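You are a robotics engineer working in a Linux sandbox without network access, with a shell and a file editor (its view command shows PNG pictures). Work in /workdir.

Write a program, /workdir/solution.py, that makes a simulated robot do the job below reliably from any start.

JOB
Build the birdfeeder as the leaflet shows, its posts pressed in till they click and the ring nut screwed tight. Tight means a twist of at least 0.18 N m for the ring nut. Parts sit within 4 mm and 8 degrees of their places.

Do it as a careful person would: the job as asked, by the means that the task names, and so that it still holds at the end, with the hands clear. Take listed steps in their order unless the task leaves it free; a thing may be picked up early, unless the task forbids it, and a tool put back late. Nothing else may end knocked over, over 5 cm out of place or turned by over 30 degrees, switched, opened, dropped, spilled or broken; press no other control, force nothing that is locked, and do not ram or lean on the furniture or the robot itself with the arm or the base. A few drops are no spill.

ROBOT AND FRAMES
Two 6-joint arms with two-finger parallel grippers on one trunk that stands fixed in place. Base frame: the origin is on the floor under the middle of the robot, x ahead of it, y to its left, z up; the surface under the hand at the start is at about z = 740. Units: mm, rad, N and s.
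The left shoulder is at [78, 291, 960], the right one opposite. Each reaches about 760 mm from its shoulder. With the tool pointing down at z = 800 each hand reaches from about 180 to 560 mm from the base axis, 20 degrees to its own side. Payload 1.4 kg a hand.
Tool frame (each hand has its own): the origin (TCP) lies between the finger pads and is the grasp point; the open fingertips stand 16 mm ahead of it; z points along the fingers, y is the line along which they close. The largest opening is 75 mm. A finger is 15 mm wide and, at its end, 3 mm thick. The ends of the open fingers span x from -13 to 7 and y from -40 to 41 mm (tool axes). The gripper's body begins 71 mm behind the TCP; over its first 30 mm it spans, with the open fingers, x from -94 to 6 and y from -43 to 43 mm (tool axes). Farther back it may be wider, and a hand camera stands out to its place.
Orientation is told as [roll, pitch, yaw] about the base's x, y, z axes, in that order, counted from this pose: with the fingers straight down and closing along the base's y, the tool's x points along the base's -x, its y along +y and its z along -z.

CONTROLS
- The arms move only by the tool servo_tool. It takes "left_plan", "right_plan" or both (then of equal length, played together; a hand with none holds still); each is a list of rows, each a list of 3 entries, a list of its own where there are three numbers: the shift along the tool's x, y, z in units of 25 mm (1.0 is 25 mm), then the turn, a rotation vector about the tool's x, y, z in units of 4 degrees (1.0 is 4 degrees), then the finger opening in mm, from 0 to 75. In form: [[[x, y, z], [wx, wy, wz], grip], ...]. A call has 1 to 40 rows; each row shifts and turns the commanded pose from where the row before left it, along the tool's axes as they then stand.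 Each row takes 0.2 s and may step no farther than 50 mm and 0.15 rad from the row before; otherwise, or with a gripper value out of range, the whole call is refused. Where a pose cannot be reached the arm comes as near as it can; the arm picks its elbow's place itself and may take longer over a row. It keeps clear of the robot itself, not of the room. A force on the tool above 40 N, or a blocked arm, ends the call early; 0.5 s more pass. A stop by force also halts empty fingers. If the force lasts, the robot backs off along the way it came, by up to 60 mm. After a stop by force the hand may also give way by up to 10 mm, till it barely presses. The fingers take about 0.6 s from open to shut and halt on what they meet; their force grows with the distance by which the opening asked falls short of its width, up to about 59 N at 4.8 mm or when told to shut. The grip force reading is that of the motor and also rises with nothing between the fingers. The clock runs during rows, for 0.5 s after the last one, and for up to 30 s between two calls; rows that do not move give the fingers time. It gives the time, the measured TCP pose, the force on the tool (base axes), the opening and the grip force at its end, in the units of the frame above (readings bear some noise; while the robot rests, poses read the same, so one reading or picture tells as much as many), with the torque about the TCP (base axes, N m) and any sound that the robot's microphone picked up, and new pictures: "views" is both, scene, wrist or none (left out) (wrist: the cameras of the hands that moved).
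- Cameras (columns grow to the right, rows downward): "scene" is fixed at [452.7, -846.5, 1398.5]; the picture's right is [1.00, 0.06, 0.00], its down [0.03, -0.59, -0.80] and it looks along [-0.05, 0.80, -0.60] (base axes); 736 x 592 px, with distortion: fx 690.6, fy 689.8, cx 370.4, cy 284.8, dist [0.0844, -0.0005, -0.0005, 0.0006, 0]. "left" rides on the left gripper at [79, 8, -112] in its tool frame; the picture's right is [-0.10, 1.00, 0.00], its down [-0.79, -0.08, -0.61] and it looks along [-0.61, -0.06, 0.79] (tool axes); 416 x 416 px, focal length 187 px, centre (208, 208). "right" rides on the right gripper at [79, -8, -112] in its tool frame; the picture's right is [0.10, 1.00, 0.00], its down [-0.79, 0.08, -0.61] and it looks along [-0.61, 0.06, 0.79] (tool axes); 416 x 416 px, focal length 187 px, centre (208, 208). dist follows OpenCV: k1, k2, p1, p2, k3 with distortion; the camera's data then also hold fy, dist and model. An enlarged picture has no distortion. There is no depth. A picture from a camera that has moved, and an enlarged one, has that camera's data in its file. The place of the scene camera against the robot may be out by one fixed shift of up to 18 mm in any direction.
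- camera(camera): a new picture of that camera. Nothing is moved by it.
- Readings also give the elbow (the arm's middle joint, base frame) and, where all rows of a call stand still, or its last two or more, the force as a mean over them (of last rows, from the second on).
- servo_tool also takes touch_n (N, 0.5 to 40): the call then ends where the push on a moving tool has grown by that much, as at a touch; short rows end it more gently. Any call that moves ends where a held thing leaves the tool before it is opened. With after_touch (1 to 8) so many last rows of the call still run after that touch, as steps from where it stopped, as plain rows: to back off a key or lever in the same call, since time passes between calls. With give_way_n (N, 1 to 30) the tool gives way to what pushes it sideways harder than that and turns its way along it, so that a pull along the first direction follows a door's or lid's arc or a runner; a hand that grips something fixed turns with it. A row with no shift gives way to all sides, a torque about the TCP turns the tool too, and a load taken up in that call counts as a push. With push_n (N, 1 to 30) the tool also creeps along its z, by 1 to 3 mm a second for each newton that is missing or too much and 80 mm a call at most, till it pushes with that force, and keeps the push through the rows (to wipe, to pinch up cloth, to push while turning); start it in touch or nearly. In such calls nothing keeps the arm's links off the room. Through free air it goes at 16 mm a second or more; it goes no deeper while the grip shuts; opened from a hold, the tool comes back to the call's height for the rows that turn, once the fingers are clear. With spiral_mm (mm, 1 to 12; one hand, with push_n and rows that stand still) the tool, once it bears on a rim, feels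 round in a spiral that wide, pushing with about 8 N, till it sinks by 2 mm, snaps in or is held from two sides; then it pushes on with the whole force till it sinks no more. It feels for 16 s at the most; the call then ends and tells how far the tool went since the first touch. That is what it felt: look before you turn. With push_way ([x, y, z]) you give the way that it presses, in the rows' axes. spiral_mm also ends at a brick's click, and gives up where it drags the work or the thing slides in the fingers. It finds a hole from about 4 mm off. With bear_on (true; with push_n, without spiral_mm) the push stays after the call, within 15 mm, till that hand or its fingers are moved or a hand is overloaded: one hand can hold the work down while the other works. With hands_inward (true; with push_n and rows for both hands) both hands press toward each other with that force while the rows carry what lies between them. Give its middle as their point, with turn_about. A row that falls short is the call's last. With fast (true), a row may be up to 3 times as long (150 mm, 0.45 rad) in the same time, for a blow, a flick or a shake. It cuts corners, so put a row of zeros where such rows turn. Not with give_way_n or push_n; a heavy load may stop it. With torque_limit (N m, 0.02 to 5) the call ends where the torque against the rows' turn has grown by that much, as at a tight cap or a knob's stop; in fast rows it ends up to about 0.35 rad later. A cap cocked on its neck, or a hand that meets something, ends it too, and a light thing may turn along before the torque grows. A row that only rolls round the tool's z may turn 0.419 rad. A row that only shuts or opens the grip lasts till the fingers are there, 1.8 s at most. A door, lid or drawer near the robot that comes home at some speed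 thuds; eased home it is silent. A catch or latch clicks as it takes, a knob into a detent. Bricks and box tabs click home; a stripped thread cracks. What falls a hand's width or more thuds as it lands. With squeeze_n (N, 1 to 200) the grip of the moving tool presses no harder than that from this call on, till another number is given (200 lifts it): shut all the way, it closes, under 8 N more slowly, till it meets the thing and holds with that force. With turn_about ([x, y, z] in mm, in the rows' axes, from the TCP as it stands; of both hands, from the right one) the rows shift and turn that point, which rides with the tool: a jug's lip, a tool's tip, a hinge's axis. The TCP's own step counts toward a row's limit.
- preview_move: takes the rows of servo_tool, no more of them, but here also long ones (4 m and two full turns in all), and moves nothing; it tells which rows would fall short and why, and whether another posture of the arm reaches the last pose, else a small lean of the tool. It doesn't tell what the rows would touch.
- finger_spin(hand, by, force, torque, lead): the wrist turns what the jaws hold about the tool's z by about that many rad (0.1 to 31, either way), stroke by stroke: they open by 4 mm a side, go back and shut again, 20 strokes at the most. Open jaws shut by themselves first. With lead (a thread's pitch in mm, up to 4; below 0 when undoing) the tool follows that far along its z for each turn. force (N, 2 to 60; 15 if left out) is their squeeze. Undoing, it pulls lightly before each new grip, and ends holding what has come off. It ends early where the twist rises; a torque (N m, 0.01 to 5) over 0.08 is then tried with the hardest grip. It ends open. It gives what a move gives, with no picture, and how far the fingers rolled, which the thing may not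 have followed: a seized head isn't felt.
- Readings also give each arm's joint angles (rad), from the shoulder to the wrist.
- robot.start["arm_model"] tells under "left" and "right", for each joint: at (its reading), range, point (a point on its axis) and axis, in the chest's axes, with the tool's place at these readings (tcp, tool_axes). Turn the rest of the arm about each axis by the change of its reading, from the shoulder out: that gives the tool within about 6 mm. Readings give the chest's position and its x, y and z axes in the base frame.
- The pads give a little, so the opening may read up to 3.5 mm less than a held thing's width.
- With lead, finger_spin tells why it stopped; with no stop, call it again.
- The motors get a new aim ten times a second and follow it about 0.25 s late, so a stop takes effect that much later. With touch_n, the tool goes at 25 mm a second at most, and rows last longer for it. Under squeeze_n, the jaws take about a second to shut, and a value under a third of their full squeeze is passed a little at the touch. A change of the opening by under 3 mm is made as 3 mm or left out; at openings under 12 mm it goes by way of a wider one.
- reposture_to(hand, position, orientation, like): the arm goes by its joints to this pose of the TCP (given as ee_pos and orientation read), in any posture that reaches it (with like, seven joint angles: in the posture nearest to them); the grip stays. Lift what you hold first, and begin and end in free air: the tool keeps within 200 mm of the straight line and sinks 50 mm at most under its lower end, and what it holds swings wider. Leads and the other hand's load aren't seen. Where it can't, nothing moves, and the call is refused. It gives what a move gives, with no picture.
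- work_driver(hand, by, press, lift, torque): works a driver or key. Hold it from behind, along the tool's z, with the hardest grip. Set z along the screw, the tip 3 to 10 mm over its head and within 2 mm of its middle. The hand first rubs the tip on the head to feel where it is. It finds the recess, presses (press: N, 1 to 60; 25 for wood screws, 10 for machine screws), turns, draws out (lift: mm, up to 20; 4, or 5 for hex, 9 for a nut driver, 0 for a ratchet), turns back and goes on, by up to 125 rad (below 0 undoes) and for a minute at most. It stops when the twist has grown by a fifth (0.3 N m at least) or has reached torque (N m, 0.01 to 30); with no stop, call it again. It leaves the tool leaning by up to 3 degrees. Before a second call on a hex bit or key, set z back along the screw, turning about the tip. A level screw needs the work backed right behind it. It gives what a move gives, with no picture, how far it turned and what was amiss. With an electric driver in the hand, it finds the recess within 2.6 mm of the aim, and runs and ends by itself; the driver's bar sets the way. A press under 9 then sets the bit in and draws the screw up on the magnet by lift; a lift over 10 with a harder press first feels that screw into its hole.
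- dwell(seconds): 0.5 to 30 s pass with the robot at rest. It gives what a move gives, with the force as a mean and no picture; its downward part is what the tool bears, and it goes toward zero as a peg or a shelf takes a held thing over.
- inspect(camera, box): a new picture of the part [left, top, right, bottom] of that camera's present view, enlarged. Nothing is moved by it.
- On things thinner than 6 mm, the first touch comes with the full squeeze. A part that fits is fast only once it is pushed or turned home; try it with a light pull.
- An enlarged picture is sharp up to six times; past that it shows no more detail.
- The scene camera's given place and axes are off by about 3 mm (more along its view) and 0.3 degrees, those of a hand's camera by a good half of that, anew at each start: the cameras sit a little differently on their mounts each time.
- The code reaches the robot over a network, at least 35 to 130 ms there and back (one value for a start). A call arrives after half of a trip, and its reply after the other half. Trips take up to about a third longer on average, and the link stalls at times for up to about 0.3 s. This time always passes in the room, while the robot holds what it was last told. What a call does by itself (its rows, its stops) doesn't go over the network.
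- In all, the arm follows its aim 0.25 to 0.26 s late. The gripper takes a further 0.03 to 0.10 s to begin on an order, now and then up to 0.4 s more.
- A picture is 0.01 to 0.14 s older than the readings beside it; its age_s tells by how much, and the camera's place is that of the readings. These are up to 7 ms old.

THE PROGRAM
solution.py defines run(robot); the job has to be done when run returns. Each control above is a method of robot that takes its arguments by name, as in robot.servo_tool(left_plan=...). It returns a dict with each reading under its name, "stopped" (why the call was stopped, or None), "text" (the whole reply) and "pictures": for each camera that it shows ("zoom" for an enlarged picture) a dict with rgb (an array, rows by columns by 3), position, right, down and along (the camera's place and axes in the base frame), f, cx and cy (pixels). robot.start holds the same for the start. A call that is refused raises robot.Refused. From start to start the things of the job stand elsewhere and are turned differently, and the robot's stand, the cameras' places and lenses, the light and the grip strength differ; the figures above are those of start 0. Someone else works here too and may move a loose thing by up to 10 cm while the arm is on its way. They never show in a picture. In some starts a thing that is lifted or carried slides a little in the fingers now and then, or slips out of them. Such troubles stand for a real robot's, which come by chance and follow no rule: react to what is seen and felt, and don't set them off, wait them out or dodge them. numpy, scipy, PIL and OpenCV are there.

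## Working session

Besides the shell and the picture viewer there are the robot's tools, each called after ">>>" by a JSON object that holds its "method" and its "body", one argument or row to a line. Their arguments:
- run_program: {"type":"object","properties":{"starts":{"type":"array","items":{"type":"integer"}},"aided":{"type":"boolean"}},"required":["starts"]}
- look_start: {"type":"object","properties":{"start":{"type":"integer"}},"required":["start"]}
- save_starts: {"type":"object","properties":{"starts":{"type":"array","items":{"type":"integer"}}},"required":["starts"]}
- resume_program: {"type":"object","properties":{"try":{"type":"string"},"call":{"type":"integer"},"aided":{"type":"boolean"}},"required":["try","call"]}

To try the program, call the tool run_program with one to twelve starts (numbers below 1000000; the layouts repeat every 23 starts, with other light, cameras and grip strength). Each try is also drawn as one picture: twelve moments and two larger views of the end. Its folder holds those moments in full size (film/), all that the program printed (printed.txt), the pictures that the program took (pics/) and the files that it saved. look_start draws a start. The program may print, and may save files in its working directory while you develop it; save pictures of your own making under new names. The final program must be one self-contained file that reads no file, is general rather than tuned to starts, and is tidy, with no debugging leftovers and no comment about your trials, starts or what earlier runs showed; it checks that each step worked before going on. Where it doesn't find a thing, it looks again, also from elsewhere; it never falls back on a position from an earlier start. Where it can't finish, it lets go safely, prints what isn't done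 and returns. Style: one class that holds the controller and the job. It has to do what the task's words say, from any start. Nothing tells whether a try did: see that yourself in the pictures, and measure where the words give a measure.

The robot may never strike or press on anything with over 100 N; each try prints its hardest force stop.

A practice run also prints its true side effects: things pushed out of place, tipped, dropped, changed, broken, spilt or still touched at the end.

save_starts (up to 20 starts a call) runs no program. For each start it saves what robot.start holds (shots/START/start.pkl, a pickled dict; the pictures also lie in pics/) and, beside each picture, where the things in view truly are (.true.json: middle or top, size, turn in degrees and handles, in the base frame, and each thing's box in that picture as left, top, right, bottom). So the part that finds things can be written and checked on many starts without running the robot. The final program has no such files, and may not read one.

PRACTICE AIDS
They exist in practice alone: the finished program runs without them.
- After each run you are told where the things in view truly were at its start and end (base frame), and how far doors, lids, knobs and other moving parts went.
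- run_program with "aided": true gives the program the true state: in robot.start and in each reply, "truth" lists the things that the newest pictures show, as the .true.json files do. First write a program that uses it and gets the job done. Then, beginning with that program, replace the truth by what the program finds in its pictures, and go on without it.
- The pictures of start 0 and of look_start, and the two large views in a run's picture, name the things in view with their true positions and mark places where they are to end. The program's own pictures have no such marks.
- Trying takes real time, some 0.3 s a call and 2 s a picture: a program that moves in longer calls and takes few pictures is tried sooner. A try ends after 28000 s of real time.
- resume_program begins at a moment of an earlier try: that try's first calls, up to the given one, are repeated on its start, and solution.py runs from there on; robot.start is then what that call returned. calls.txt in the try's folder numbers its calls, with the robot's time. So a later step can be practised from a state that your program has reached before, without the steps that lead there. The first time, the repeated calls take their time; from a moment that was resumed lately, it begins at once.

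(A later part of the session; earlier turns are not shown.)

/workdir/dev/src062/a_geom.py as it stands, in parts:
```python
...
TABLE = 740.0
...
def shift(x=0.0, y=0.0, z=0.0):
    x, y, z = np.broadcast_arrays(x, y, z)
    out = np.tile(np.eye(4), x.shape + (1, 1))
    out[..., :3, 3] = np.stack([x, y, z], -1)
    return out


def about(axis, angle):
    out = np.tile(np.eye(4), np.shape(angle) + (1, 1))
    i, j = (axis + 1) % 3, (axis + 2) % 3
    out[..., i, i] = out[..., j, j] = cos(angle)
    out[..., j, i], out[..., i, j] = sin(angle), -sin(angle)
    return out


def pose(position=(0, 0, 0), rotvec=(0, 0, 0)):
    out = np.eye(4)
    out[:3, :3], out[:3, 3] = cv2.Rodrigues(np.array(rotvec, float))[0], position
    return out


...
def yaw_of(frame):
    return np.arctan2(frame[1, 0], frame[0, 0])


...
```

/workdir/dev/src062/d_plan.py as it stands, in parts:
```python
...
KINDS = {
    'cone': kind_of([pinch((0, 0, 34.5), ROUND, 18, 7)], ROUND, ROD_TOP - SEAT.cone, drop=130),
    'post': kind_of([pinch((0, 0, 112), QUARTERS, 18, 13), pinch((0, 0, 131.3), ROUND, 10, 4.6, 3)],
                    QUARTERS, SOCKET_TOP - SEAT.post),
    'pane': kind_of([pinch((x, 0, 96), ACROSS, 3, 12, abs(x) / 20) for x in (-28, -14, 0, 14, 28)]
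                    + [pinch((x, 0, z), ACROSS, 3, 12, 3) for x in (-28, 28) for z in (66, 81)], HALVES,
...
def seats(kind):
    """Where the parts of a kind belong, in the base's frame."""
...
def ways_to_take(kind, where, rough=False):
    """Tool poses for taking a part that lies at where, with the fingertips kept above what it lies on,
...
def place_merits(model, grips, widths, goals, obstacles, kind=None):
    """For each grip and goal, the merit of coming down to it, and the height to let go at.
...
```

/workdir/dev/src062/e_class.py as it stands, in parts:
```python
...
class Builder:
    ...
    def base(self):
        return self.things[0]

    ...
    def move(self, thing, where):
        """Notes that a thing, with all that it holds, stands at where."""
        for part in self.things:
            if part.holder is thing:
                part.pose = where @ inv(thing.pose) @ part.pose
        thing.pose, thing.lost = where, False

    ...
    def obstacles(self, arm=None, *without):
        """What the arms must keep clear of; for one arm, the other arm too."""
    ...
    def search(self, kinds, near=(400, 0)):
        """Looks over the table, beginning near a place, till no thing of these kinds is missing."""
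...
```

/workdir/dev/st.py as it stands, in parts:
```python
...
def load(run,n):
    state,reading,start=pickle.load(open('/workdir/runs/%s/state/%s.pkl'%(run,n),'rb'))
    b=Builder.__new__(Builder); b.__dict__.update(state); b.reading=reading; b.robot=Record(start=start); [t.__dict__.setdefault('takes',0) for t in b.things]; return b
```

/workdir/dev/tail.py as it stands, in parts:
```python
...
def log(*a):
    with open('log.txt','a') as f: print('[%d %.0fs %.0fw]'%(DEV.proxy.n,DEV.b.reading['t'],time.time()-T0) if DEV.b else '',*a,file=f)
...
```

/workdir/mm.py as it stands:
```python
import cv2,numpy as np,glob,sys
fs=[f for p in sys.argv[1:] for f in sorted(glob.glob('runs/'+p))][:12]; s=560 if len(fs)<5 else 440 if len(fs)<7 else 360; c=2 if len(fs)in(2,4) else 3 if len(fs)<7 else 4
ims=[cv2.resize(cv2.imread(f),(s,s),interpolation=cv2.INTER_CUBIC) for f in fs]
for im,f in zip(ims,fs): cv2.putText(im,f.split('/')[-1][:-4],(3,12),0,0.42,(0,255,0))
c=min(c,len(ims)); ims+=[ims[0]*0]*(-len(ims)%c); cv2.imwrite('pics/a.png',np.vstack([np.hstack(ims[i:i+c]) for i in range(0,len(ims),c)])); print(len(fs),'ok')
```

View /workdir/pics/a.png

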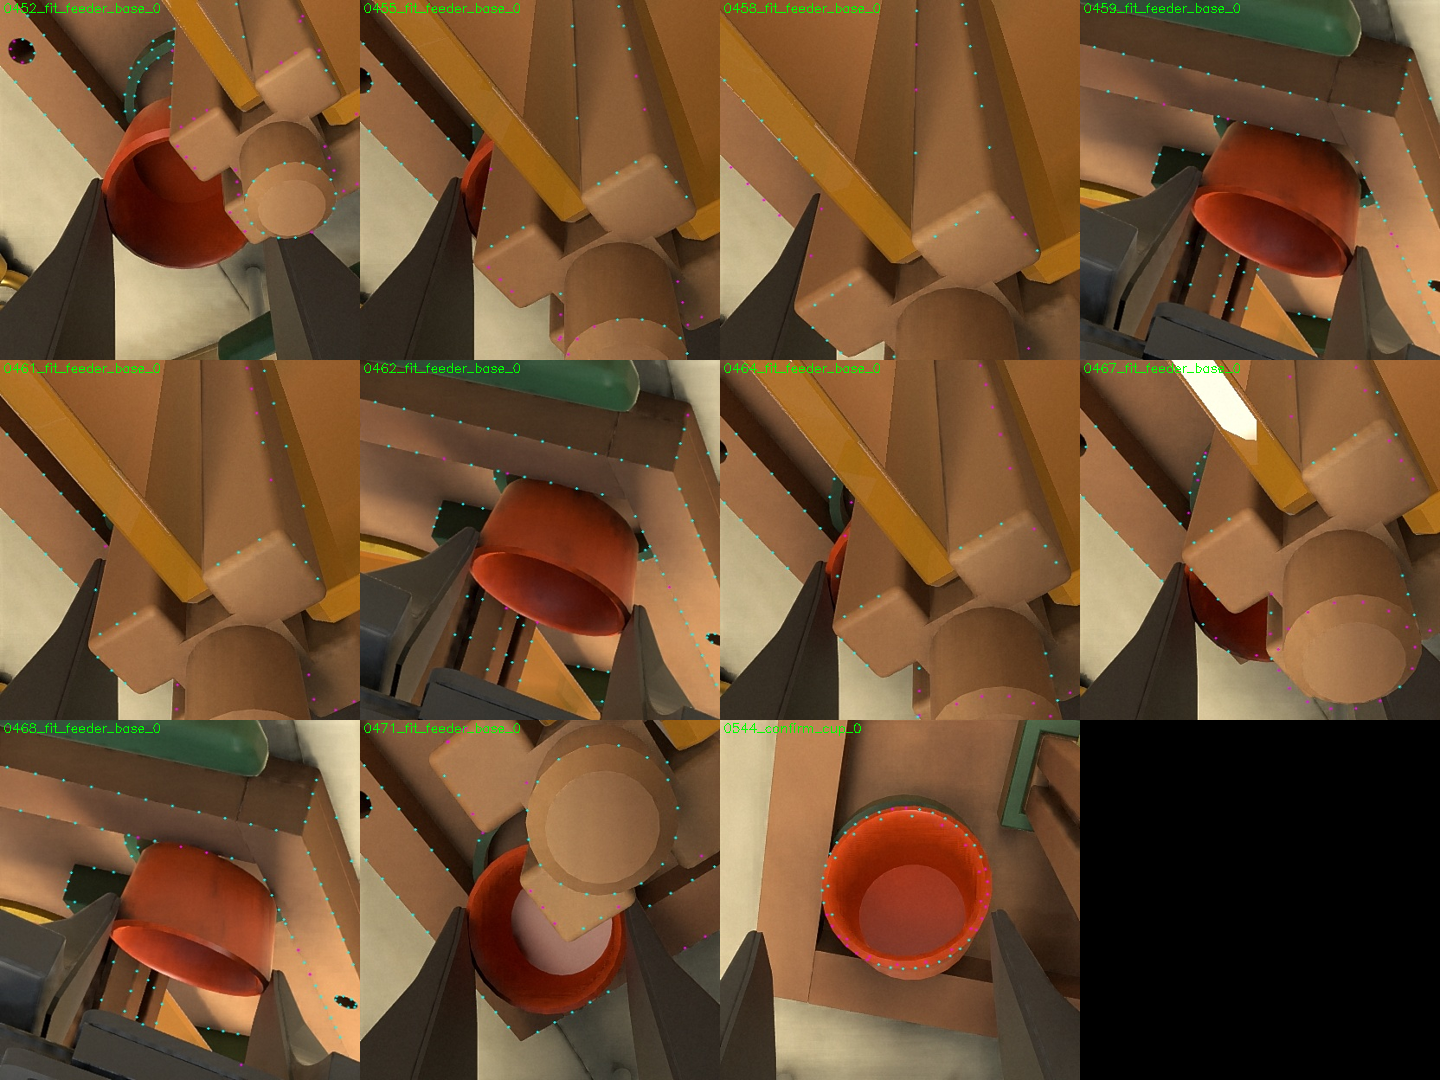

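```bash
cd /workdir; awk -F'[][ ]' '$2>=850 && $2<=935' runs/062_start13/log.txt | grep -v "measure_load $\|CHECKPOINT\|  -> None\|line_up $" | sed 's/ [0-9]*w\]/]/' | cut -c1-150 | grep -v "fit_feeder .* q0.[89]" | head -60; python3 - <<E
import cv2
im=cv2.imread('runs/062_start13/film.png'); cv2.imwrite('pics/a.png',cv2.resize(im[600:,:640],None,fx=1.8,fy=1.8,interpolation=cv2.INTER_CUBIC))
E
```

```text
[851 1379s]   fit fit_feeder crown q0.70 58 [-0.4  -0.05 -0.04  0.02 -0.01  0.  ]
[851 1379s]   seen None [ 1.49 -0.76 15.86] rot [-0.51  0.26  0.04] F [3.0, -0.4, 1.5] lag [ 1.86 -3.48  0.96] w 25.0
[852 1381s]     step<enter [ 0.97 -0.39 18.14] rot [-0.33  0.39  0.21] F [1.9, -0.9, 0.0] lag [ 1.97 -2.88  0.41] w 25.0
[854 1381s]   fit fit_feeder crown q0.61 54 [-0.31  0.12 -0.01  0.02 -0.01  0.  ]
[854 1381s]   seen None [ 0.2  -0.89 18.16] rot [-0.32  0.44  0.25] F [1.9, -0.9, 0.0] lag [ 1.84 -4.04  0.66] w 25.0
[855 1381s]    reply {'stopped': "stopped in row 2 (left hand): the force on the tool changed by as much as was asked; the commanded pose now lies on 
[855 1383s]     glide<enter [ 5.09 -2.51 15.91] rot [-2.18  0.47  0.22] F [-0.2, 0.9, 0.4] lag [2.97 0.52 0.  ] w 25.0
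[858 1384s]   fit fit_feeder crown q0.63 56 [-0.44  0.04 -0.02  0.02 -0.01  0.  ]
[858 1384s]   seen None [ 3.18 -1.79 18.94] rot [-2.11  0.65  0.26] F [0.9, -0.8, 1.2] lag [ 3.32 -1.34  0.15] w 25.0
[859 1386s]     step<enter [ 2.28 -0.81 18.64] rot [-0.34  0.    0.04] F [2.5, -0.1, -0.3] lag [ 3.67  0.46 -0.24] w 25.0
[861 1386s]   fit fit_feeder crown q0.64 57 [-0.42  0.02 -0.04  0.02 -0.01  0.  ]
[861 1386s]   seen None [ 0.24 -0.29 18.45] rot [-0.34  0.06  0.1 ] F [2.5, -0.1, -0.3] lag [ 3.41 -1.35  0.01] w 25.0
[862 1386s]    reply {'stopped': "stopped in row 2 (left hand): the force on the tool changed by as much as was asked; the commanded pose now lies on 
[862 1388s]     glide<enter [ 3.52 -0.5  17.04] rot [-1.12 -0.23  0.05] F [-3.2, 1.7, -0.7] lag [3.37 1.76 0.  ] w 25.0
[864 1389s]   fit fit_feeder crown q1.00 11 [-0.29  1.46  0.07  0.01 -0.    0.  ]
[865 1389s]   fit fit_feeder crown q0.71 63 [-0.49 -0.1  -0.04  0.01 -0.   -0.  ]
[865 1389s]   seen None [ 0.02 -0.44 18.24] rot [-0.25  0.19  0.1 ] F [0.3, 0.6, 0.7] lag [ 3.49 -1.35  0.31] w 25.0
[866 1389s]    reply {'stopped': "stopped in row 2 (left hand): the force on the tool changed by as much as was asked; the commanded pose now lies on 
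[866 1391s]     glide<enter [ 4.23 -0.78 16.44] rot [-1.49 -0.01  0.1 ] F [-2.6, 0.6, -1.7] lag [3.47 2.56 0.  ] w 25.0
[868 1392s]   fit fit_feeder crown q0.78 7 [-0.16  1.67  0.06  0.01 -0.    0.  ]
[869 1392s]   fit fit_feeder crown q0.66 60 [-0.56 -0.07 -0.18  0.01 -0.01  0.  ]
[869 1392s]   seen None [ 0.55 -0.13 18.4 ] rot [-0.54  0.25  0.14] F [0.3, 0.2, 1.9] lag [ 2.92 -0.93  0.13] w 25.0
[870 1392s]    reply {'stopped': "stopped in row 2 (left hand): the force on the tool changed by as much as was asked; the commanded pose now lies on 
[870 1394s]     glide<enter [ 3.42 -1.03 16.15] rot [-1.63  0.13  0.11] F [0.3, 0.5, -0.4] lag [3.57 1.76 0.  ] w 25.0
[872 1396s]   fit fit_feeder crown q0.55 6 [-0.43  1.31  0.03  0.01 -0.    0.  ]
[873 1396s]   fit fit_feeder crown q0.68 62 [-0.86 -0.1  -0.48 -0.    0.   -0.  ]
[873 1396s]   seen None [ 0.08  0.25 18.57] rot [-0.35 -0.03  0.11] F [-6.0, 1.2, -2.2] lag [ 2.99 -1.18  0.08] w 25.0
[874 1396s]    reply {'stopped': "stopped in row 2 (left hand): the force on the tool changed by as much as was asked; the commanded pose now lies on 
[874 1398s]     glide<enter [ 1.43 -0.55 16.66] rot [-0.84 -0.09  0.21] F [-3.7, 0.8, -1.4] lag [3.67 0.16 0.  ] w 25.0
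[877 1399s]   fit fit_feeder crown q0.63 57 [-0.96 -0.29 -0.43 -0.    0.01 -0.01]
[877 1399s]   seen None [-0.32  0.2  17.86] rot [-0.52  0.2   0.22] F [1.9, -0.5, 1.2] lag [ 3.09 -1.56  0.47] w 25.0
[878 1399s]    reply {'stopped': "stopped in row 2 (left hand): the force on the tool changed by as much as was asked; the commanded pose now lies on 
[878 1401s]     glide<enter [ 2.33 -0.49 16.11] rot [-1.04 -0.02  0.15] F [-2.2, 0.7, -1.4] lag [3.57 1.06 0.  ] w 25.0
[881 1402s]   fit fit_feeder crown q0.63 58 [-0.52  0.09 -0.05 -0.    0.   -0.  ]
[881 1402s]   seen None [-0.68  0.75 18.75] rot [-0.36 -0.08  0.19] F [0.2, -0.3, 1.3] lag [ 2.41 -1.98 -0.34] w 25.0
[882 1402s]    reply {'stopped': "stopped in row 2 (left hand): the force on the tool changed by as much as was asked; the commanded pose now lies on 
[882 1404s]     glide<enter [ 0.83 -0.65 14.93] rot [-1.03 -0.12  0.32] F [-3.5, 0.3, -0.5] lag [ 3.67 -0.44  0.  ] w 25.0
[884 1405s]   fit fit_feeder crown q0.75 9 [-0.26  1.91  0.08  0.01 -0.01  0.  ]
[885 1405s]   fit fit_feeder crown q0.63 59 [-0.49  0.02  0.02  0.    0.01 -0.  ]
[885 1405s]   seen None [-0.53  0.21 19.36] rot [-0.17  0.31  0.01] F [1.6, 0.5, 0.7] lag [ 2.87 -1.81 -0.71] w 25.0
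[886 1405s]    reply {'stopped': "stopped in row 3 (left hand): the force on the tool changed by as much as was asked; the commanded pose now lies on 
[886 1407s]     glide<enter [ 1.89 -0.76 15.96] rot [-0.62  0.4  -0.07] F [-2.0, 0.6, -1.1] lag [3.57 0.66 0.  ] w 25.0
[888 1409s]   fit fit_feeder crown q0.62 8 [-0.36  1.81  0.04  0.01 -0.    0.  ]
[889 1409s]   fit fit_feeder crown q0.66 59 [-0.5   0.05  0.02  0.    0.01 -0.  ]
[889 1409s]   seen None [-0.22 -0.38 17.36] rot [-0.34  0.47  0.05] F [3.7, -0.6, 1.1] lag [ 3.41 -1.63  0.68] w 25.0
[890 1409s]    reply {'stopped': "stopped in row 2 (left hand): the force on the tool changed by as much as was asked; the commanded pose now lies on 
[890 1411s]     glide<enter [ 1.46 -0.4  15.03] rot [-0.85  0.08  0.16] F [-0.8, 1.7, -0.3] lag [ 3.37 -0.04  0.  ] w 25.0
[893 1412s]   fit fit_feeder crown q0.69 61 [-0.44  0.06  0.    0.   -0.    0.  ]
[893 1412s]   seen None [ 0.21 -0.4  18.12] rot [-0.75  0.21  0.06] F [4.1, 0.6, 0.6] lag [ 3.5  -1.15  0.37] w 25.0
[894 1414s]     glide<enter [ 3.38 -1.36 15.08] rot [-1.55  0.1  -0.01] F [3.0, 1.9, 8.9] lag [ 4.17  1.96 -5.77] w 25.0
[897 1415s]   fit fit_feeder crown q0.62 60 [-0.44  0.01  0.03  0.    0.   -0.  ]
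[897 1415s]   seen None [-0.28 -0.08 20.02] rot [-0.4   0.11 -0.01] F [0.9, 0.4, 0.3] lag [ 3.18 -1.34 -1.37] w 25.0
[898 1415s]    reply {'stopped': "stopped in row 3 (left hand): the force on the tool changed by as much as was asked; the commanded pose now lies on 
[898 1417s]     glide<enter [ 1.16 -0.17 16.46] rot [-0.86 -0.04  0.04] F [-3.8, 0.8, -1.8] lag [3.17 0.06 0.  ] w 25.0
[901 1418s]   fit fit_feeder crown q0.61 55 [-0.46  0.05  0.02  0.   -0.    0.  ]
[901 1418s]   seen None [-1.17  0.59 17.47] rot [-0.09  0.08  0.14] F [0.6, 0.5, 1.7] lag [ 2.18 -2.64  0.64] w 25.0
[902 1418s]    reply {'stopped': "stopped in row 2 (left hand): the force on the tool changed by as much as was asked; the commanded pose now lies on 
[902 1420s]     glide<enter [ 1.3  -0.51 14.79] rot [-0.62 -0.07  0.1 ] F [-4.8, 0.9, -1.0] lag [ 3.07 -0.14  0.  ] w 25.0
[904 1421s]   fit fit_feeder crown q1.00 10 [-0.72  1.61 -0.07  0.01 -0.   -0.  ]
[905 1421s]   fit fit_feeder crown q0.65 60 [-0.45 -0.03  0.03  0.    0.01 -0.  ]
```

View /workdir/pics/a.png

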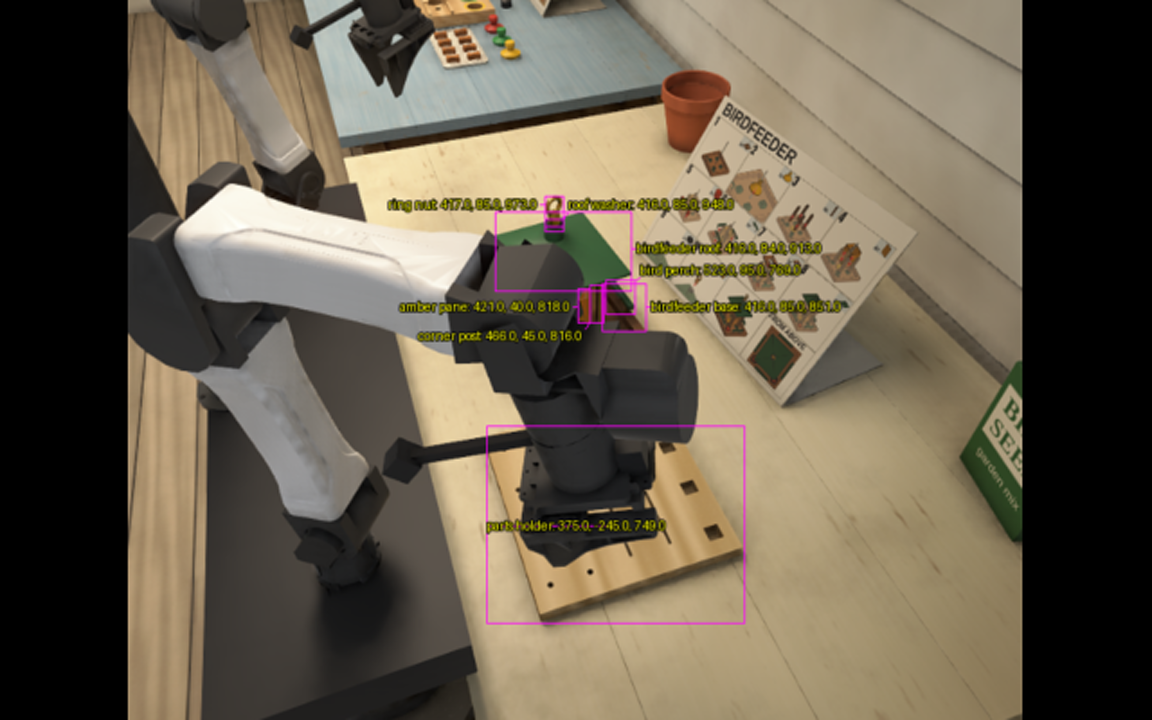

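```bash
cd /workdir; awk -F'[][ ]' '$2>=828 && $2<=851' runs/062_start13/log.txt | grep -v "measure_load $\|CHECKPOINT\|  -> None\|line_up $" | sed 's/ [0-9]*w\]/]/' | cut -c1-150 | head -40; awk -F'[][ ]' '$2>=1044 && $2<=1075' runs/062_start13/log.txt | grep -v "measure_load $\|CHECKPOINT\|  -> None\|line_up $" | sed 's/ [0-9]*w\]/]/' | cut -c1-150 | head -40; python3 mm.py '062_start13/v/083[6-9]*fit_f*jpg' '062_start13/v/084[0-5]*jpg' '062_start13/v/086[45]*jpg'
```

```text
[830 1359s]   held 25.0 [-1.08  0.   -1.48 -0.   -0.   -0.  ]
[834 1366s]   fit fit_feeder crown q0.97 112 [-1.11  0.84 -0.5  -0.15  0.14 -0.28]
[834 1366s] watch  
[836 1371s]   fit fit_feeder crown q0.86 138 [-1.43  2.98 -0.19  0.22  0.1   0.32]
[836 1371s]   eye [ -13.4  -255.6    87.23] 86/61/0
[837 1371s]   fit fit_feeder crown q0.94 17 [ 0.03  0.03  0.08  0.01 -0.01  0.  ]
[838 1371s]   fit fit_feeder crown q0.62 62 [-0.35 -0.32  0.17  0.03 -0.01  0.01]
[838 1371s]   seen None [-3.59 -1.19 36.96] rot [0.91 0.1  0.14] F [-2.4, 0.4, -1.5] lag [ 1.08 -5.   -0.4 ] w 25.0
[839 1372s]     step<line_up [ 0.93 -0.23 24.91] rot [ 0.19 -0.2   0.07] F [0.0, -0.1, 1.7] lag [ 1.14 -3.97 -0.84] w 25.0
[840 1372s]   fit fit_feeder crown q1.00 13 [-0.44  1.14 -0.01  0.02 -0.01  0.  ]
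[841 1372s]   fit fit_feeder crown q0.61 61 [-0.51 -0.34  0.04  0.03 -0.    0.  ]
[841 1372s]   seen None [-0.63  0.15 24.36] rot [ 0.28 -0.14  0.13] F [0.0, -0.1, 1.7] lag [ 0.96 -5.54 -0.41] w 25.0
[841 1372s]   offset [-0.63  0.15 24.36]
[841 1372s] enter 
[842 1374s]     step<enter [ 2.27 -1.17 18.47] rot [-0.25  0.04  0.01] F [-5.1, 0.7, -1.7] lag [ 1.84 -3.2  -0.92] w 25.0
[843 1374s]   fit fit_feeder crown q0.82 9 [-0.42  1.29  0.03  0.01 -0.01  0.  ]
[844 1374s]   fit fit_feeder crown q0.62 55 [-0.41 -0.03 -0.02  0.03 -0.01 -0.01]
[844 1374s]   seen None [ 0.61 -0.68 18.36] rot [-0.24  0.11  0.09] F [-5.1, 0.7, -1.7] lag [ 1.6  -4.99 -0.76] w 25.0
[845 1376s]     step<enter [ 1.8   0.27 18.9 ] rot [-0.24  0.11  0.19] F [-0.3, 0.8, 2.0] lag [ 1.02 -3.44 -1.62] w 25.0
[846 1376s]   fit fit_feeder crown q0.89 8 [-0.14  1.56  0.02  0.01 -0.01  0.  ]
[847 1376s]   fit fit_feeder crown q0.58 53 [-0.42 -0.09 -0.03  0.02 -0.   -0.01]
[847 1376s]   seen None [ 0.71 -0.32 17.93] rot [-0.27  0.22  0.16] F [-0.3, 0.8, 2.0] lag [ 1.08 -4.61 -1.44] w 25.0
[848 1376s]    reply {'stopped': "stopped in row 2 (left hand): the force on the tool changed by as much as was asked; the commanded pose now lies on 
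[848 1377s]     glide<enter [ 4.28 -0.93 16.2 ] rot [-1.27  0.3   0.2 ] F [-1.0, -0.4, 0.4] lag [ 1.32 -1.24  0.  ] w 25.0
[850 1379s]   fit fit_feeder crown q0.91 10 [-1.22  0.88  0.15  0.01 -0.01  0.  ]
[851 1379s]   fit fit_feeder crown q0.70 58 [-0.4  -0.05 -0.04  0.02 -0.01  0.  ]
[851 1379s]   seen None [ 1.49 -0.76 15.86] rot [-0.51  0.26  0.04] F [3.0, -0.4, 1.5] lag [ 1.86 -3.48  0.96] w 25.0
[1044 1548s] enter RAISED the washer does not go in
[1044 1548s] install RAISED the washer does not go in
[1046 1548s] TROUBLE the washer does not go in []
[1047 1550s]     glide<reach [ 0.86 -3.9  32.02] rot [-1.19  0.36  0.15] F [0.7, 0.3, -2.0] lag [ 3.07 -0.19  3.42] w 25.0
[1047 1550s] install washer
[1047 1550s] find_base right
[1049 1553s]   fit find_base base q0.82 878 [ 0.84  4.94 -0.69  0.07  0.11  0.46]
[1049 1553s] redirect   washer
[1049 1553s]   -> True
[1051 1559s]     glide<travel [ 2.03 -8.42 31.83] rot [-3.29  1.03 -0.03] F [-2.0, -0.7, -0.5] lag [ 3.2 -0.6  1.8] w 25.0
[1053 1560s]   fit fit_feeder crown q0.96 103 [-0.17 -0.98  0.09 -0.37 -0.07 -0.02]
[1053 1560s] watch  
[1055 1564s]   fit fit_feeder crown q0.82 140 [ 1.05  1.33 -0.01  0.34 -0.07 -0.21]
[1055 1564s]   eye [-130.7  -219.22   77.35] 27/61/0
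[1056 1564s]   fit fit_feeder crown q0.93 13 [ 0.01 -0.    0.17  0.   -0.   -0.  ]
[1057 1564s]   fit fit_feeder crown q0.75 83 [-0.09 -0.38  0.28  0.03 -0.03 -0.05]
[1057 1564s]   seen None [ 0.31 -3.33 35.21] rot [-1.04  0.57  0.2 ] F [-4.5, 0.3, -0.7] lag [ 3.54 -0.43  0.2 ] w 25.0
[1058 1566s]     step<line_up [ 1.04 -0.53 25.39] rot [ 0.02 -0.    0.08] F [1.2, 0.6, 2.1] lag [ 4.16  0.64 -0.66] w 25.0
[1059 1566s]   fit fit_feeder crown q0.93 13 [-0.95 -1.1   0.06  0.    0.   -0.  ]
[1060 1566s]   fit fit_feeder crown q0.75 81 [-0.41 -0.31  0.25  0.02 -0.   -0.  ]
[1060 1566s]   seen None [-0.69  0.27 25.27] rot [0.09 0.13 0.05] F [1.2, 0.6, 2.1] lag [ 4.15 -0.7  -0.57] w 25.0
[1060 1566s]   offset [-0.69  0.27 25.27]
[1060 1566s] enter 
[1061 1567s]     step<enter [ 1.47 -0.49 18.22] rot [ 0.03  0.16 -0.08] F [-1.2, 1.4, -0.1] lag [ 4.58  0.78 -0.81] w 25.0
[1062 1567s]   fit fit_feeder crown q0.87 13 [-0.14 -0.46  0.1   0.01 -0.01  0.  ]
[1063 1567s]   fit fit_feeder crown q0.79 79 [-0.19 -0.23  0.16  0.01 -0.    0.01]
[1063 1567s]   seen None [-0.49 -0.05 17.82] rot [ 0.2   0.13 -0.  ] F [-1.2, 1.4, -0.1] lag [ 4.48 -0.82 -0.62] w 25.0
[1064 1569s]     glide<enter [ 1.24 -0.42  8.67] rot [ 0.13  0.04 -0.03] F [1.0, 0.6, 0.9] lag [ 4.68  1.08 -0.33] w 25.0
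[1064 1569s] lower 
[1065 1570s]     glide<lower [ 1.57 -0.46 -0.22] rot [-0.09  0.08  0.09] F [4.4, 1.2, 6.2] lag [ 4.88  1.26 -2.15] w 24.6
[1065 1570s] let_go 
[1068 1573s] confirm 
[1069 1573s]   fit confirm washer q0.88 61 [ 1.2   1.93  0.5  -0.16 -0.    0.  ]
[1069 1573s]   fit confirm washer q0.69 47 [ 1.22  2.1   4.56  1.35 -0.61  0.01]
[1069 1573s] install nut
[1069 1573s] search ['base', 'rack', 'nut'] 
[1069 1573s] plan   nut
[1069 1573s]   plan right v11.7 [240.49 -13.3 ] 74/35/0 -> [0. 0.] 160/-64/1 rel 0.0 grip [-0.82 11.22  9.86]
[1069 1573s] take 
[1071 1579s] grasp 
9 ok
```

View /workdir/pics/a.png

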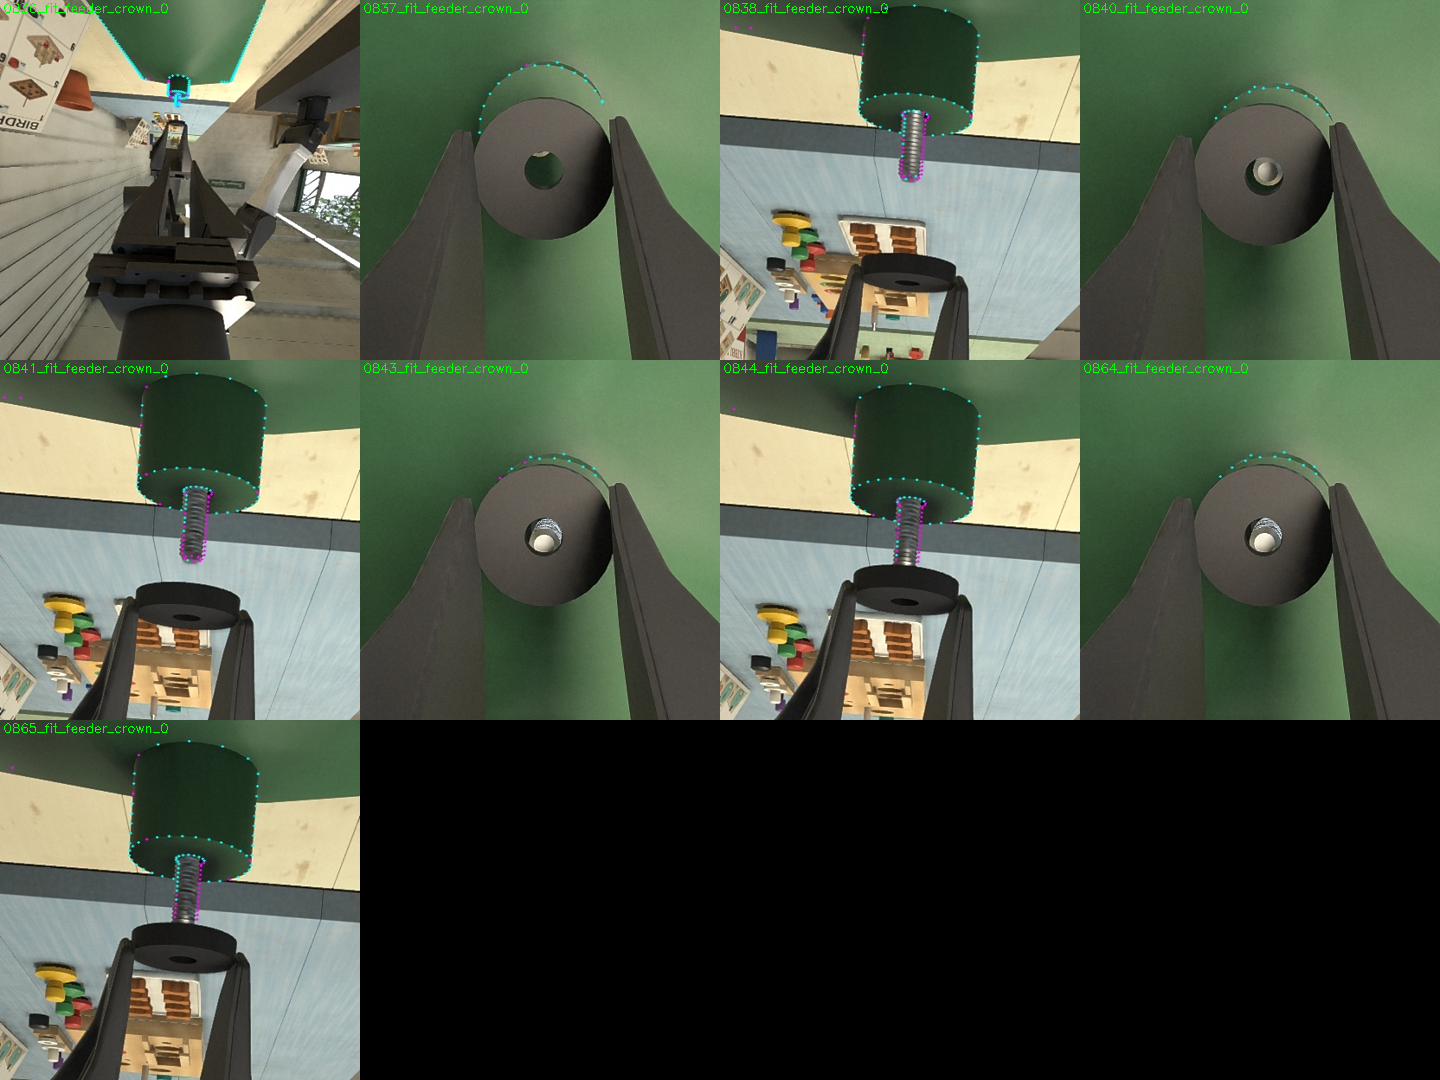

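```bash
cd /workdir; cat dev/rp.py dev/st.py dev/ed.py; cat src/g_nut.py; python3 - <<'E'
import re,glob,collections
T=collections.defaultdict(list); L=collections.defaultdict(list)
for f in sorted(glob.glob('runs/062_*/log.txt')+glob.glob('runs/05[0-9]_*/log.txt')):
    kind=None; n=None
    for l in open(f):
        m=re.search(r'\] install (\w+)$',l.strip())
        if m: kind=m.group(1)
        if l.rstrip().endswith('] enter'): n=0; k=0
        elif n is not None and 'glide<enter' in l: n+=1
        elif n is not None and ' seen ' in l: k+=1
        elif n is not None and ('-> None' in l or 'enter RAISED' in l):
            T[kind].append(n if '->' in l else -n-100); L[kind].append(k); n=None
for k in T: print(k,sorted(collections.Counter(T[k]).items()),'looks',sorted(collections.Counter(L[k]).items())[-5:])
E
```

```text
"""replay a recorded run: b=at(run,state,n) gives a Builder whose robot returns the recorded replies from call n+1 on"""
exec(open('/workdir/dev/st.py').read())
def g6(a,b):
    g=gap(a,b); return np.r_[g[:3],np.degrees(g[3:])]
class Fake:
    Refused=KeyError
    def __init__(s,run,start):
        s.run=run; s.start=start; s.dir='/workdir/runs/'+run
        s.moves={m['n']:m for m in pickle.load(open(s.dir+'/moves.pkl','rb'))}
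        calls=[l.split() for l in open(s.dir+'/calls.txt') if l.split()[0].isdigit()]
        pc=[int(c[0]) for c in calls if c[3] in('inspect','camera')]
        fs=sorted((f for f in glob.glob(s.dir+'/pics/*.png') if not f.split('/')[-1].startswith('000')),key=lambda f:int(f.split('/')[-1].split('_')[0]))
        assert len(pc)>=len(fs),(len(pc),len(fs))
        s.pics=dict(zip(pc[-len(fs):],fs)); s.n=0
    def picture(s,n):
        f=s.pics[n]; d=json.load(open(f[:-3]+'json')); d['rgb']=cv2.imread(f)[...,::-1].copy(); return d
    def servo_tool(s,**k):
        s.n+=1; return {'stopped':None,'text':'',**s.moves[s.n]['r']}
    def camera(s,camera,box=None):
        s.n+=1; p=s.picture(s.n); return {'pictures':{'zoom':p,camera:p}}
    inspect=camera
def at(run,state,n=None):
    b=load(run,state); b.robot=Fake(run,b.robot.start); goto(b,state if n is None else n); return b
def goto(b,n):
    f=b.robot; f.n=n; m=f.moves[max(k for k in f.moves if k<=n)]; b.note({'stopped':None,'text':'',**m['r']})
def tiles(ims,per=4,size=400):
    ims=[cv2.resize(i,(size,size),interpolation=cv2.INTER_AREA) for i in ims]; ims+=[ims[0]*0]*(-len(ims)%per)
    cv2.imwrite('/workdir/pics/a.png',np.vstack([np.hstack(ims[k:k+per]) for k in range(0,len(ims),per)]))
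def bright(v,g=0.55): return Record(**{**vars(v),'rgb':(255*(v.rgb/255.)**g).astype(np.uint8)})
exec(open('/workdir/dev/off.py').read())
exec(compile(''.join(open(f).read() for f in sorted(glob.glob('/workdir/src/[e-z]_*.py'))),'class','exec'))
def load(run,n):
    state,reading,start=pickle.load(open('/workdir/runs/%s/state/%s.pkl'%(run,n),'rb'))
    b=Builder.__new__(Builder); b.__dict__.update(state); b.reading=reading; b.robot=Record(start=start); [t.__dict__.setdefault('takes',0) for t in b.things]; return b
def ed(f,*pairs):
    p='/workdir/src/'+f; s=open(p).read()
    for a,b in zip(pairs[::2],pairs[1::2]):
        assert s.count(a)==1,(f,s.count(a),a[:80]); s=s.replace(a,b)
    open(p,'w').write(s)
def between(f,a,b,new):
    p='/workdir/src/'+f; s=open(p).read(); assert s.count(a)==1,(f,a); i=s.index(a); j=s.index(b,i) if b else len(s); open(p,'w').write(s[:i]+new+s[j:])

    # ------------------------------------------------------------ screwing the nut

    def nut_height(self, arm, nut):
        """Finds anew where the feeder's top is, and how high the nut stands above the washer.
        Returns None if the nut doesn't show upright on the rod."""
        seat = np.array([0, 0, WASHER_TOP])
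        view = self.look(arm, carry(self.base.pose, [seat + (30 * i, 30 * j, z) for i, j in CORNERS for z in (-40, 25)]))
        found = self.fit_feeder(view, (4, 4, 2, 0.7, 0.7, 3), seat, 8)
        if found.quality < 0.4:
            raise RuntimeError('the roof cannot be made out')
        self.move(self.base, found.pose)
        found = max((locate([view], BARREL, self.base.pose @ shift(z=WASHER_TOP + height), (0.7, 0.7, 2, 1, 1, 0.1),
                            [], np.zeros(3), 1) for height in (0, 3, 6)), key=lambda result: result.count * result.quality)
        if found.quality < 0.5:
            return None
        nut.pose = found.pose
        return (inv(self.base.pose) @ nut.pose)[2, 3] - WASHER_TOP

    def follow(self, arm, joints, **options):
        return self.play(arm, links(arm.plain, np.array(joints))[3], **options)

    def twist(self, arm):
        return self.reading[arm.name + '_torque'][2]

    def rehearse(self, arm, joints):
        """Makes a stroke with open fingers. Returns, along it, the joints' lag and the twist that friction feigns."""
        lags, twists = [np.zeros(6)], []
        for aim in joints:
            self.follow(arm, [aim + lags[-1]])
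            lags.append(aim + lags[-1] - self.joints(arm))
            twists.append(self.twist(arm))
        return np.array(lags[1:]), np.array(twists)

    def tighten(self, arm, aims, twists):
        """Turns on step by step with the hardest grip. Returns whether the twist was reached."""
        self.set_fingers(arm, 0)
        felt = [0]
        for aim, friction in zip(aims, twists):
            self.follow(arm, [aim])
            felt.append(self.twist(arm) - friction)
            if min(felt[-2:]) > TWIST:
                return True
        return False

    def screw(self, nut):
        """Screws the nut down and tight, stroke by stroke. The strokes keep their axis, lest they drag the feeder
        along. After setbacks, a nut that may sit cocked is given a few light strokes to right it."""
        foot = carry(self.base.pose, (0, 0, WASHER_TOP))
        (_, tools), arm = max(((widest_stroke(arm.model, foot, self.obstacles(None, nut)), arm) for arm in self.arms),
                              key=lambda option: option[0][0])
        self.park(self.other(arm))
        arm.opening = STROKE_OPENING
        self.travel(arm, shift(*foot + (0, 0, 40)) @ tools[0])
        self.move(self.base, self.base_seen(arm, np.array([0, 0, WASHER_TOP])))
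        self.reach(arm, shift(*nut.pose[:3, 3] + (0, 0, 3)) @ tools[0], 12)
        self.nut_height(arm, nut)
        axis = nut.pose[:3, 3].copy()
        joints = joints_for(arm.model, shift(*axis) @ tools)
        lags, twists = self.rehearse(arm, joints)
        newton = np.array([winding(arm.model, aim, axis, (0, 0, -1)) for aim in joints])
        tight, snug, blind = False, False, 0
        for _ in range(45):
            self.set_fingers(arm, STROKE_OPENING)
            self.follow(arm, joints[norm((joints - self.joints(arm)) * LEVERS, axis=1).argmin()::-1])
            height = self.nut_height(arm, nut)
            blind = blind + 1 if height is None else 0
            if tight or blind > (4 if self.failures > 1 else 1):
                break
            miss = nut.pose[:3, 3] - axis
            axis += miss * np.r_[[1 - 6 / max(norm(miss[:2]), 6)] * 2, 1]
            joints = joints_for(arm.model, shift(*axis) @ tools)
            self.follow(arm, (joints + lags)[:2])
            self.set_fingers(arm, 0, 15)
            if not blind and height < (1.5 if snug else 0.2):
                tight = self.tighten(arm, (joints + lags + 7 * newton)[2:], twists[2:])
                self.glide(arm, arm.read, 5)
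            else:
                snug = self.follow(arm, (joints + lags + 2 * newton)[2:], torque_limit=0.25)
        self.reach(arm, shift(z=45) @ self.tool(arm), 12)
        if blind:
            raise RuntimeError('the nut cannot be seen on the rod')
        if not tight or height > 1.2:
            raise RuntimeError('the nut is not screwed down tight')
cone [(1, 24), (2, 2)] looks [(2, 6), (3, 1), (4, 3), (5, 1), (6, 2)]
post [(-107, 1), (-100, 1), (1, 61), (2, 25), (3, 6), (4, 1), (5, 1), (6, 1), (7, 1)] looks [(8, 2), (9, 2), (10, 1), (13, 1), (24, 1)]
pane [(1, 77), (2, 15), (3, 1)] looks [(3, 16), (4, 12), (5, 5), (6, 8), (7, 2)]
cup [(-102, 1), (-100, 3), (1, 52), (2, 2)] looks [(4, 6), (5, 4), (8, 1), (9, 1), (11, 1)]
perch [(-123, 1), (-100, 1), (1, 85), (2, 11), (19, 1)] looks [(4, 8), (5, 10), (6, 6), (19, 1), (24, 2)]
frame [(1, 19), (2, 2)] looks [(2, 3), (3, 2), (4, 1), (6, 1), (8, 1)]
roof [(1, 20), (2, 2)] looks [(2, 5), (3, 2), (4, 3), (5, 2), (6, 1)]
washer [(-121, 1), (-120, 1), (1, 18), (2, 2)] looks [(3, 3), (4, 5), (5, 1), (6, 1), (24, 2)]
nut [(1, 12), (2, 4), (3, 2), (4, 1), (5, 1)] looks [(4, 3), (5, 3), (7, 1), (8, 1), (12, 1)]
```

```bash
cd /workdir; cat runs/062_start18/state/index.txt | cut -d' ' -f1 | tr '\n' ' '; cat > /tmp/f1.py <<'E'
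exec(open('/workdir/dev/rp.py').read())
import time
b=load('062_start18',653); b.failures=0
print(b.base.pose[:2,3],np.degrees(yaw_of(b.base.pose)))
for t in b.things: 
    if t.holder is not b.base: print(t.kind,t.pose[:3,3].round(),t.lost, t.holder and t.holder.kind)
p0=b.base.pose.copy()
ways=ways_to_take('perch',shift(400,0,TABLE))
loose=[t for t in b.things if t.holder is not b.base and t is not b.base]
for yaw in (0,):
  for y in (0,60,120,200):
    row=[]
    for x in (440,470,485,500,515,530,560):
        b.move(b.base,shift(x,y,TABLE)@about(2,radians(yaw)))
        obs=b.obstacles(None,*loose); far=[s for s in seats('perch') if s[0,3]>100][0]@KINDS['perch'].turns
        v=max((place_merits(a.model,ways.grips,ways.widths,b.base.pose@far,obs,'perch')[0].max(1)).max() for a in b.arms)
        row.append('%5.1f'%v)
    print(yaw,y,*row,flush=True)
E
time python3 /tmp/f1.py
```

```text
127 148 162 184 197 219 243 265 283 305 316 337 360 381 399 422 444 466 477 497 506 531 545 568 584 605 617 638 653 653 661 669 677 685 693 701 [514.73  80.95] -178.09947885969316
base [515.  81. 739.] False None
rack [ 547. -246.  740.] False None
roof [500. 402. 741.] False None
frame [298. 479. 740.] False None
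washer [262.  84. 740.] False None
nut [304. 243. 752.] False None
perch [ 626. -146.  736.] True None
0 0   1.8   1.5   0.6  -4.6  -inf  -inf  -inf
0 60   2.0   1.7   0.3  -4.3  -inf  -inf  -inf
0 120   2.2   1.9   0.2  -inf  -inf  -inf  -inf
0 200   2.4   2.0  -1.6  -inf  -inf  -inf  -inf
real	0m1.150s
user	0m1.124s
sys	0m0.112s
```

```bash
cd /workdir; cat src/a_geom.py | sed -n 1,197p; cat feas.sh; ls shots | head -40 | tr '\n' ' '
```

```text
"""Builds the birdfeeder with two soft arms, guided by the cameras on the hands.

Poses are 4 x 4 matrices (or stacks of them) in mm. A part's own frame has its origin in the
middle of its foot and its z pointing up, as the part stands in the finished feeder.
"""
from itertools import product
from types import SimpleNamespace as Record

import cv2
import numpy as np
from numpy import cos, pi, radians, sin
from numpy.linalg import inv, norm
from scipy.ndimage import binary_fill_holes
from scipy.optimize import least_squares
from scipy.sparse.csgraph import dijkstra
from scipy.spatial.distance import cdist
from scipy.spatial.transform import Rotation

TABLE = 740.0


# ---------------------------------------------------------------- poses

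def shift(x=0.0, y=0.0, z=0.0):
    x, y, z = np.broadcast_arrays(x, y, z)
    out = np.tile(np.eye(4), x.shape + (1, 1))
    out[..., :3, 3] = np.stack([x, y, z], -1)
    return out


def about(axis, angle):
    out = np.tile(np.eye(4), np.shape(angle) + (1, 1))
    i, j = (axis + 1) % 3, (axis + 2) % 3
    out[..., i, i] = out[..., j, j] = cos(angle)
    out[..., j, i], out[..., i, j] = sin(angle), -sin(angle)
    return out


def pose(position=(0, 0, 0), rotvec=(0, 0, 0)):
    out = np.eye(4)
    out[:3, :3], out[:3, 3] = cv2.Rodrigues(np.array(rotvec, float))[0], position
    return out


def turn_of(frame):
    return Rotation.from_matrix(frame[..., :3, :3]).as_rotvec()


def carry(frame, points):
    return np.asarray(points, float) @ frame[..., :3, :3].swapaxes(-1, -2) + (
        frame[..., None, :3, 3] if frame.ndim > 2 else frame[:3, 3])


def nudged(frame, step, pivot):
    """The frame shifted by step[:3] and turned about the pivot by step[3:], in the outer axes."""
    return pose(pivot + step[:3], step[3:]) @ shift(*-pivot) @ frame


def gap(start, end):
    """The step that nudges one frame, about its origin, onto the other."""
    return np.r_[end[:3, 3] - start[:3, 3], turn_of(end @ inv(start))]


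def abreast(start, end, frame):
    """The pose on the straight line through start and end that is abreast of the frame."""
    step = gap(start, end)
    return nudged(start, step * ((frame - start)[:3, 3] @ step[:3]) / (step[:3] @ step[:3] + 1e-6), start[:3, 3])


def padded(points, margin):
    """The corners of a cube round each of the points."""
    return (points[:, None] + margin * np.array(list(product((-1, 1), repeat=3)))).reshape(-1, 3)


def yaw_of(frame):
    return np.arctan2(frame[1, 0], frame[0, 0])


def unit(vectors):
    return vectors / np.maximum(norm(vectors, axis=-1, keepdims=True), 1e-9)


def pointing(yaw, tilt):
    """The tool with its fingers swung up from straight down by tilt, toward the heading yaw."""
    return about(2, yaw) @ about(1, pi - tilt)


def read_pose(reply, hand):
    turn = Rotation.from_euler('xyz', reply[hand + '_orientation'])
    return pose(reply[hand + '_ee_pos'], turn.as_rotvec()) @ about(1, pi)


def camera_pose(picture):
    axes = Rotation.from_matrix(np.array([picture[key] for key in ('right', 'down', 'along')]).T)
    return pose(picture['position'], axes.as_rotvec())


# ---------------------------------------------------------------- arms

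LOW = np.array([-2.583, -1.536, 0.4, -1.536, 0.035, -2.059])
HIGH = np.array([3.019, 2.059, 3.054, 1.536, 3.107, 2.059])
WRIST = np.array([-44, 0, -166.3])
UPPER_ARM, FOREARM, FOREARM_ANGLE = 264, np.hypot(245, 60), np.arctan2(60, 245)
LEVERS = np.array([650, 650, 480, 280, 210, 150])
SOFTNESS = np.array([3.5, 2.7, 2.7, 50, 45, 45]) * 1e-6


def arm_model(side, values=np.zeros(14)):
    """An arm's errors: how far its root is shifted and leans, its joints' offsets, and their sag."""
    root = shift(60, 300 * side, 960) @ pose(values[:3], (*radians(values[3:5]), 0))
    return Record(side=side, root=root, offsets=radians(values[5:11]), sag=radians(values[11:14]))


def bending(model, joints):
    """How far the joints truly stand from their readings."""
    upper, fore, hand = np.moveaxis(np.cumsum(joints[..., 1:4], -1), -1, 0)
    at_wrist = 1.7 * sin(hand) - 0.4 * cos(hand)
    at_elbow = at_wrist + 4.4 * sin(fore) - 1.1 * cos(fore)
    out = np.zeros_like(joints) + model.offsets
    out[..., 1:4] += model.sag * np.stack([at_elbow + 7.9 * sin(upper), at_elbow, at_wrist], -1)
    return out


def links(model, joints):
    """Frames of the upper arm, forearm, wrist and tool for these joint readings."""
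    side, q = model.side, np.moveaxis(joints + bending(model, joints), -1, 0)
    upper = model.root @ about(2, -side * q[0]) @ shift(20) @ about(1, q[1])
    fore = upper @ shift(z=UPPER_ARM) @ about(1, q[2] - pi / 2)
    wrist = fore @ shift(245, 0, 60) @ about(1, q[3] - pi / 2)
    tool = (wrist @ shift(z=-74) @ about(0, side * (q[4] - pi / 2)) @ about(2, side * q[5])
            @ about(1, pi) @ shift(*-WRIST))
    return upper, fore, wrist, tool


def joints_for(model, tool):
    """Joint readings for tool poses; the elbow comes out straight where they are too far off."""
    side, tool = model.side, inv(model.root) @ tool
    x, y, z = np.moveaxis((tool @ shift(*WRIST))[..., :3, 3], -1, 0)
    heading = np.arctan2(y, x)
    m = about(2, -heading) @ tool @ about(1, pi)
    pitch = np.arctan2(m[..., 0, 2], m[..., 2, 2])
    out, up = np.hypot(x, y) - 20 + 74 * sin(pitch), z + 74 * cos(pitch)
    bend = np.arccos(np.clip((out ** 2 + up ** 2 - UPPER_ARM ** 2 - FOREARM ** 2)
                             / (2 * UPPER_ARM * FOREARM), -1, 1))
    shoulder = np.arctan2(out, up) - np.arctan2(FOREARM * sin(bend), UPPER_ARM + FOREARM * cos(bend))
    elbow = bend + FOREARM_ANGLE
    true = np.stack([-side * heading, shoulder, elbow, pitch + pi - shoulder - elbow,
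                     pi / 2 - side * np.arcsin(np.clip(m[..., 1, 2], -1, 1)),
                     side * np.arctan2(m[..., 1, 0], m[..., 1, 1])], -1)
    return true - bending(model, true - bending(model, true))


def winding(model, joints, point, force):
    """How far past these readings the soft joints must be aimed to exert the force at a point."""
    local = carry(inv(links(model, joints)[3]), [point])
    levers = (carry(links(model, joints + 1e-4 * np.eye(6))[3], local)[:, 0] - point) / 1e-4
    return SOFTNESS * (levers @ force)


def leeway(joints):
    return np.minimum(joints - LOW, HIGH - joints).min(-1)


def balls_along(start, end, radius, pitch):
    """Rows of x, y, z and radius."""
    count = int(np.ceil(norm(np.subtract(end, start)) / pitch)) + 1
    return np.c_[np.linspace(start, end, count), np.full(count, radius)]


FINGER = np.vstack([
    balls_along((back + r, r, z), (7 - r, r, z), r, max(5, 1.5 * r))
    for z, back, r in ((14.5, -7, 1.5), (10, -11, 2), (4, -16, 2.7), (-3, -22, 3.4), (-11, -29, 4.3),
                       (-20, -37, 6), (-31, -48, 8.5), (-44, -66, 11), (-55, -94, 12))])
PALM = np.vstack([balls_along((-85, y, -74), (-5, y, -74), 14, 16) for y in (-34, -17, 0, 17, 34)]
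                 + [balls_along((-44, 0, -105), (-44, 0, -165), 33, 20),
                    balls_along((-80, 0, -100), (-80, 0, -100), 20, 20),
                    balls_along((-10, 0, -122), (70, 0, -122), 11, 10)])
ARM = (balls_along((0, 0, 170), (0, 0, 264), 55, 50),
       np.vstack([balls_along((0, 0, 0), (60, 0, 60), 58, 45), balls_along((100, 0, 60), (245, 0, 60), 46, 36)]),
       np.vstack([balls_along((45, 0, -74), (75, 0, -74), 48, 30), balls_along((0, 0, 0), (30, 0, -35), 44, 30)]))


def hand_balls(side, opening):
    finger = FINGER + (0, opening / 2, 0, 0)
    return np.vstack([finger, finger * (1, -1, 1, 1), PALM, [(86, 8 * side, -121, 21)]])


def placed_balls(frames, balls):
    radii = np.broadcast_to(balls[:, 3:], frames.shape[:-2] + (len(balls), 1))
    return np.concatenate([carry(frames, balls[:, :3]), radii], -1)


def arm_balls(model, joints, tool_balls):
    return np.concatenate([placed_balls(frames, balls) for frames, balls
                           in zip(links(model, joints), ARM + (tool_balls,))], -2)


export OMP_NUM_THREADS=1; (python3 dev/feas.py 0 1 2 3 4 5 > /tmp/f1.txt &  python3 dev/feas.py 6 7 8 9 10 11 > /tmp/f2.txt; wait); cat /tmp/f1.txt /tmp/f2.txt | cut -d'|' -f$1 | cut -c1-330
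0 1 10 11 2 23 24 25 26 27 28 29 3 30 31 32 33 34 4 46 47 48 49 5 50 51 52 53 6 7 8 9 
```

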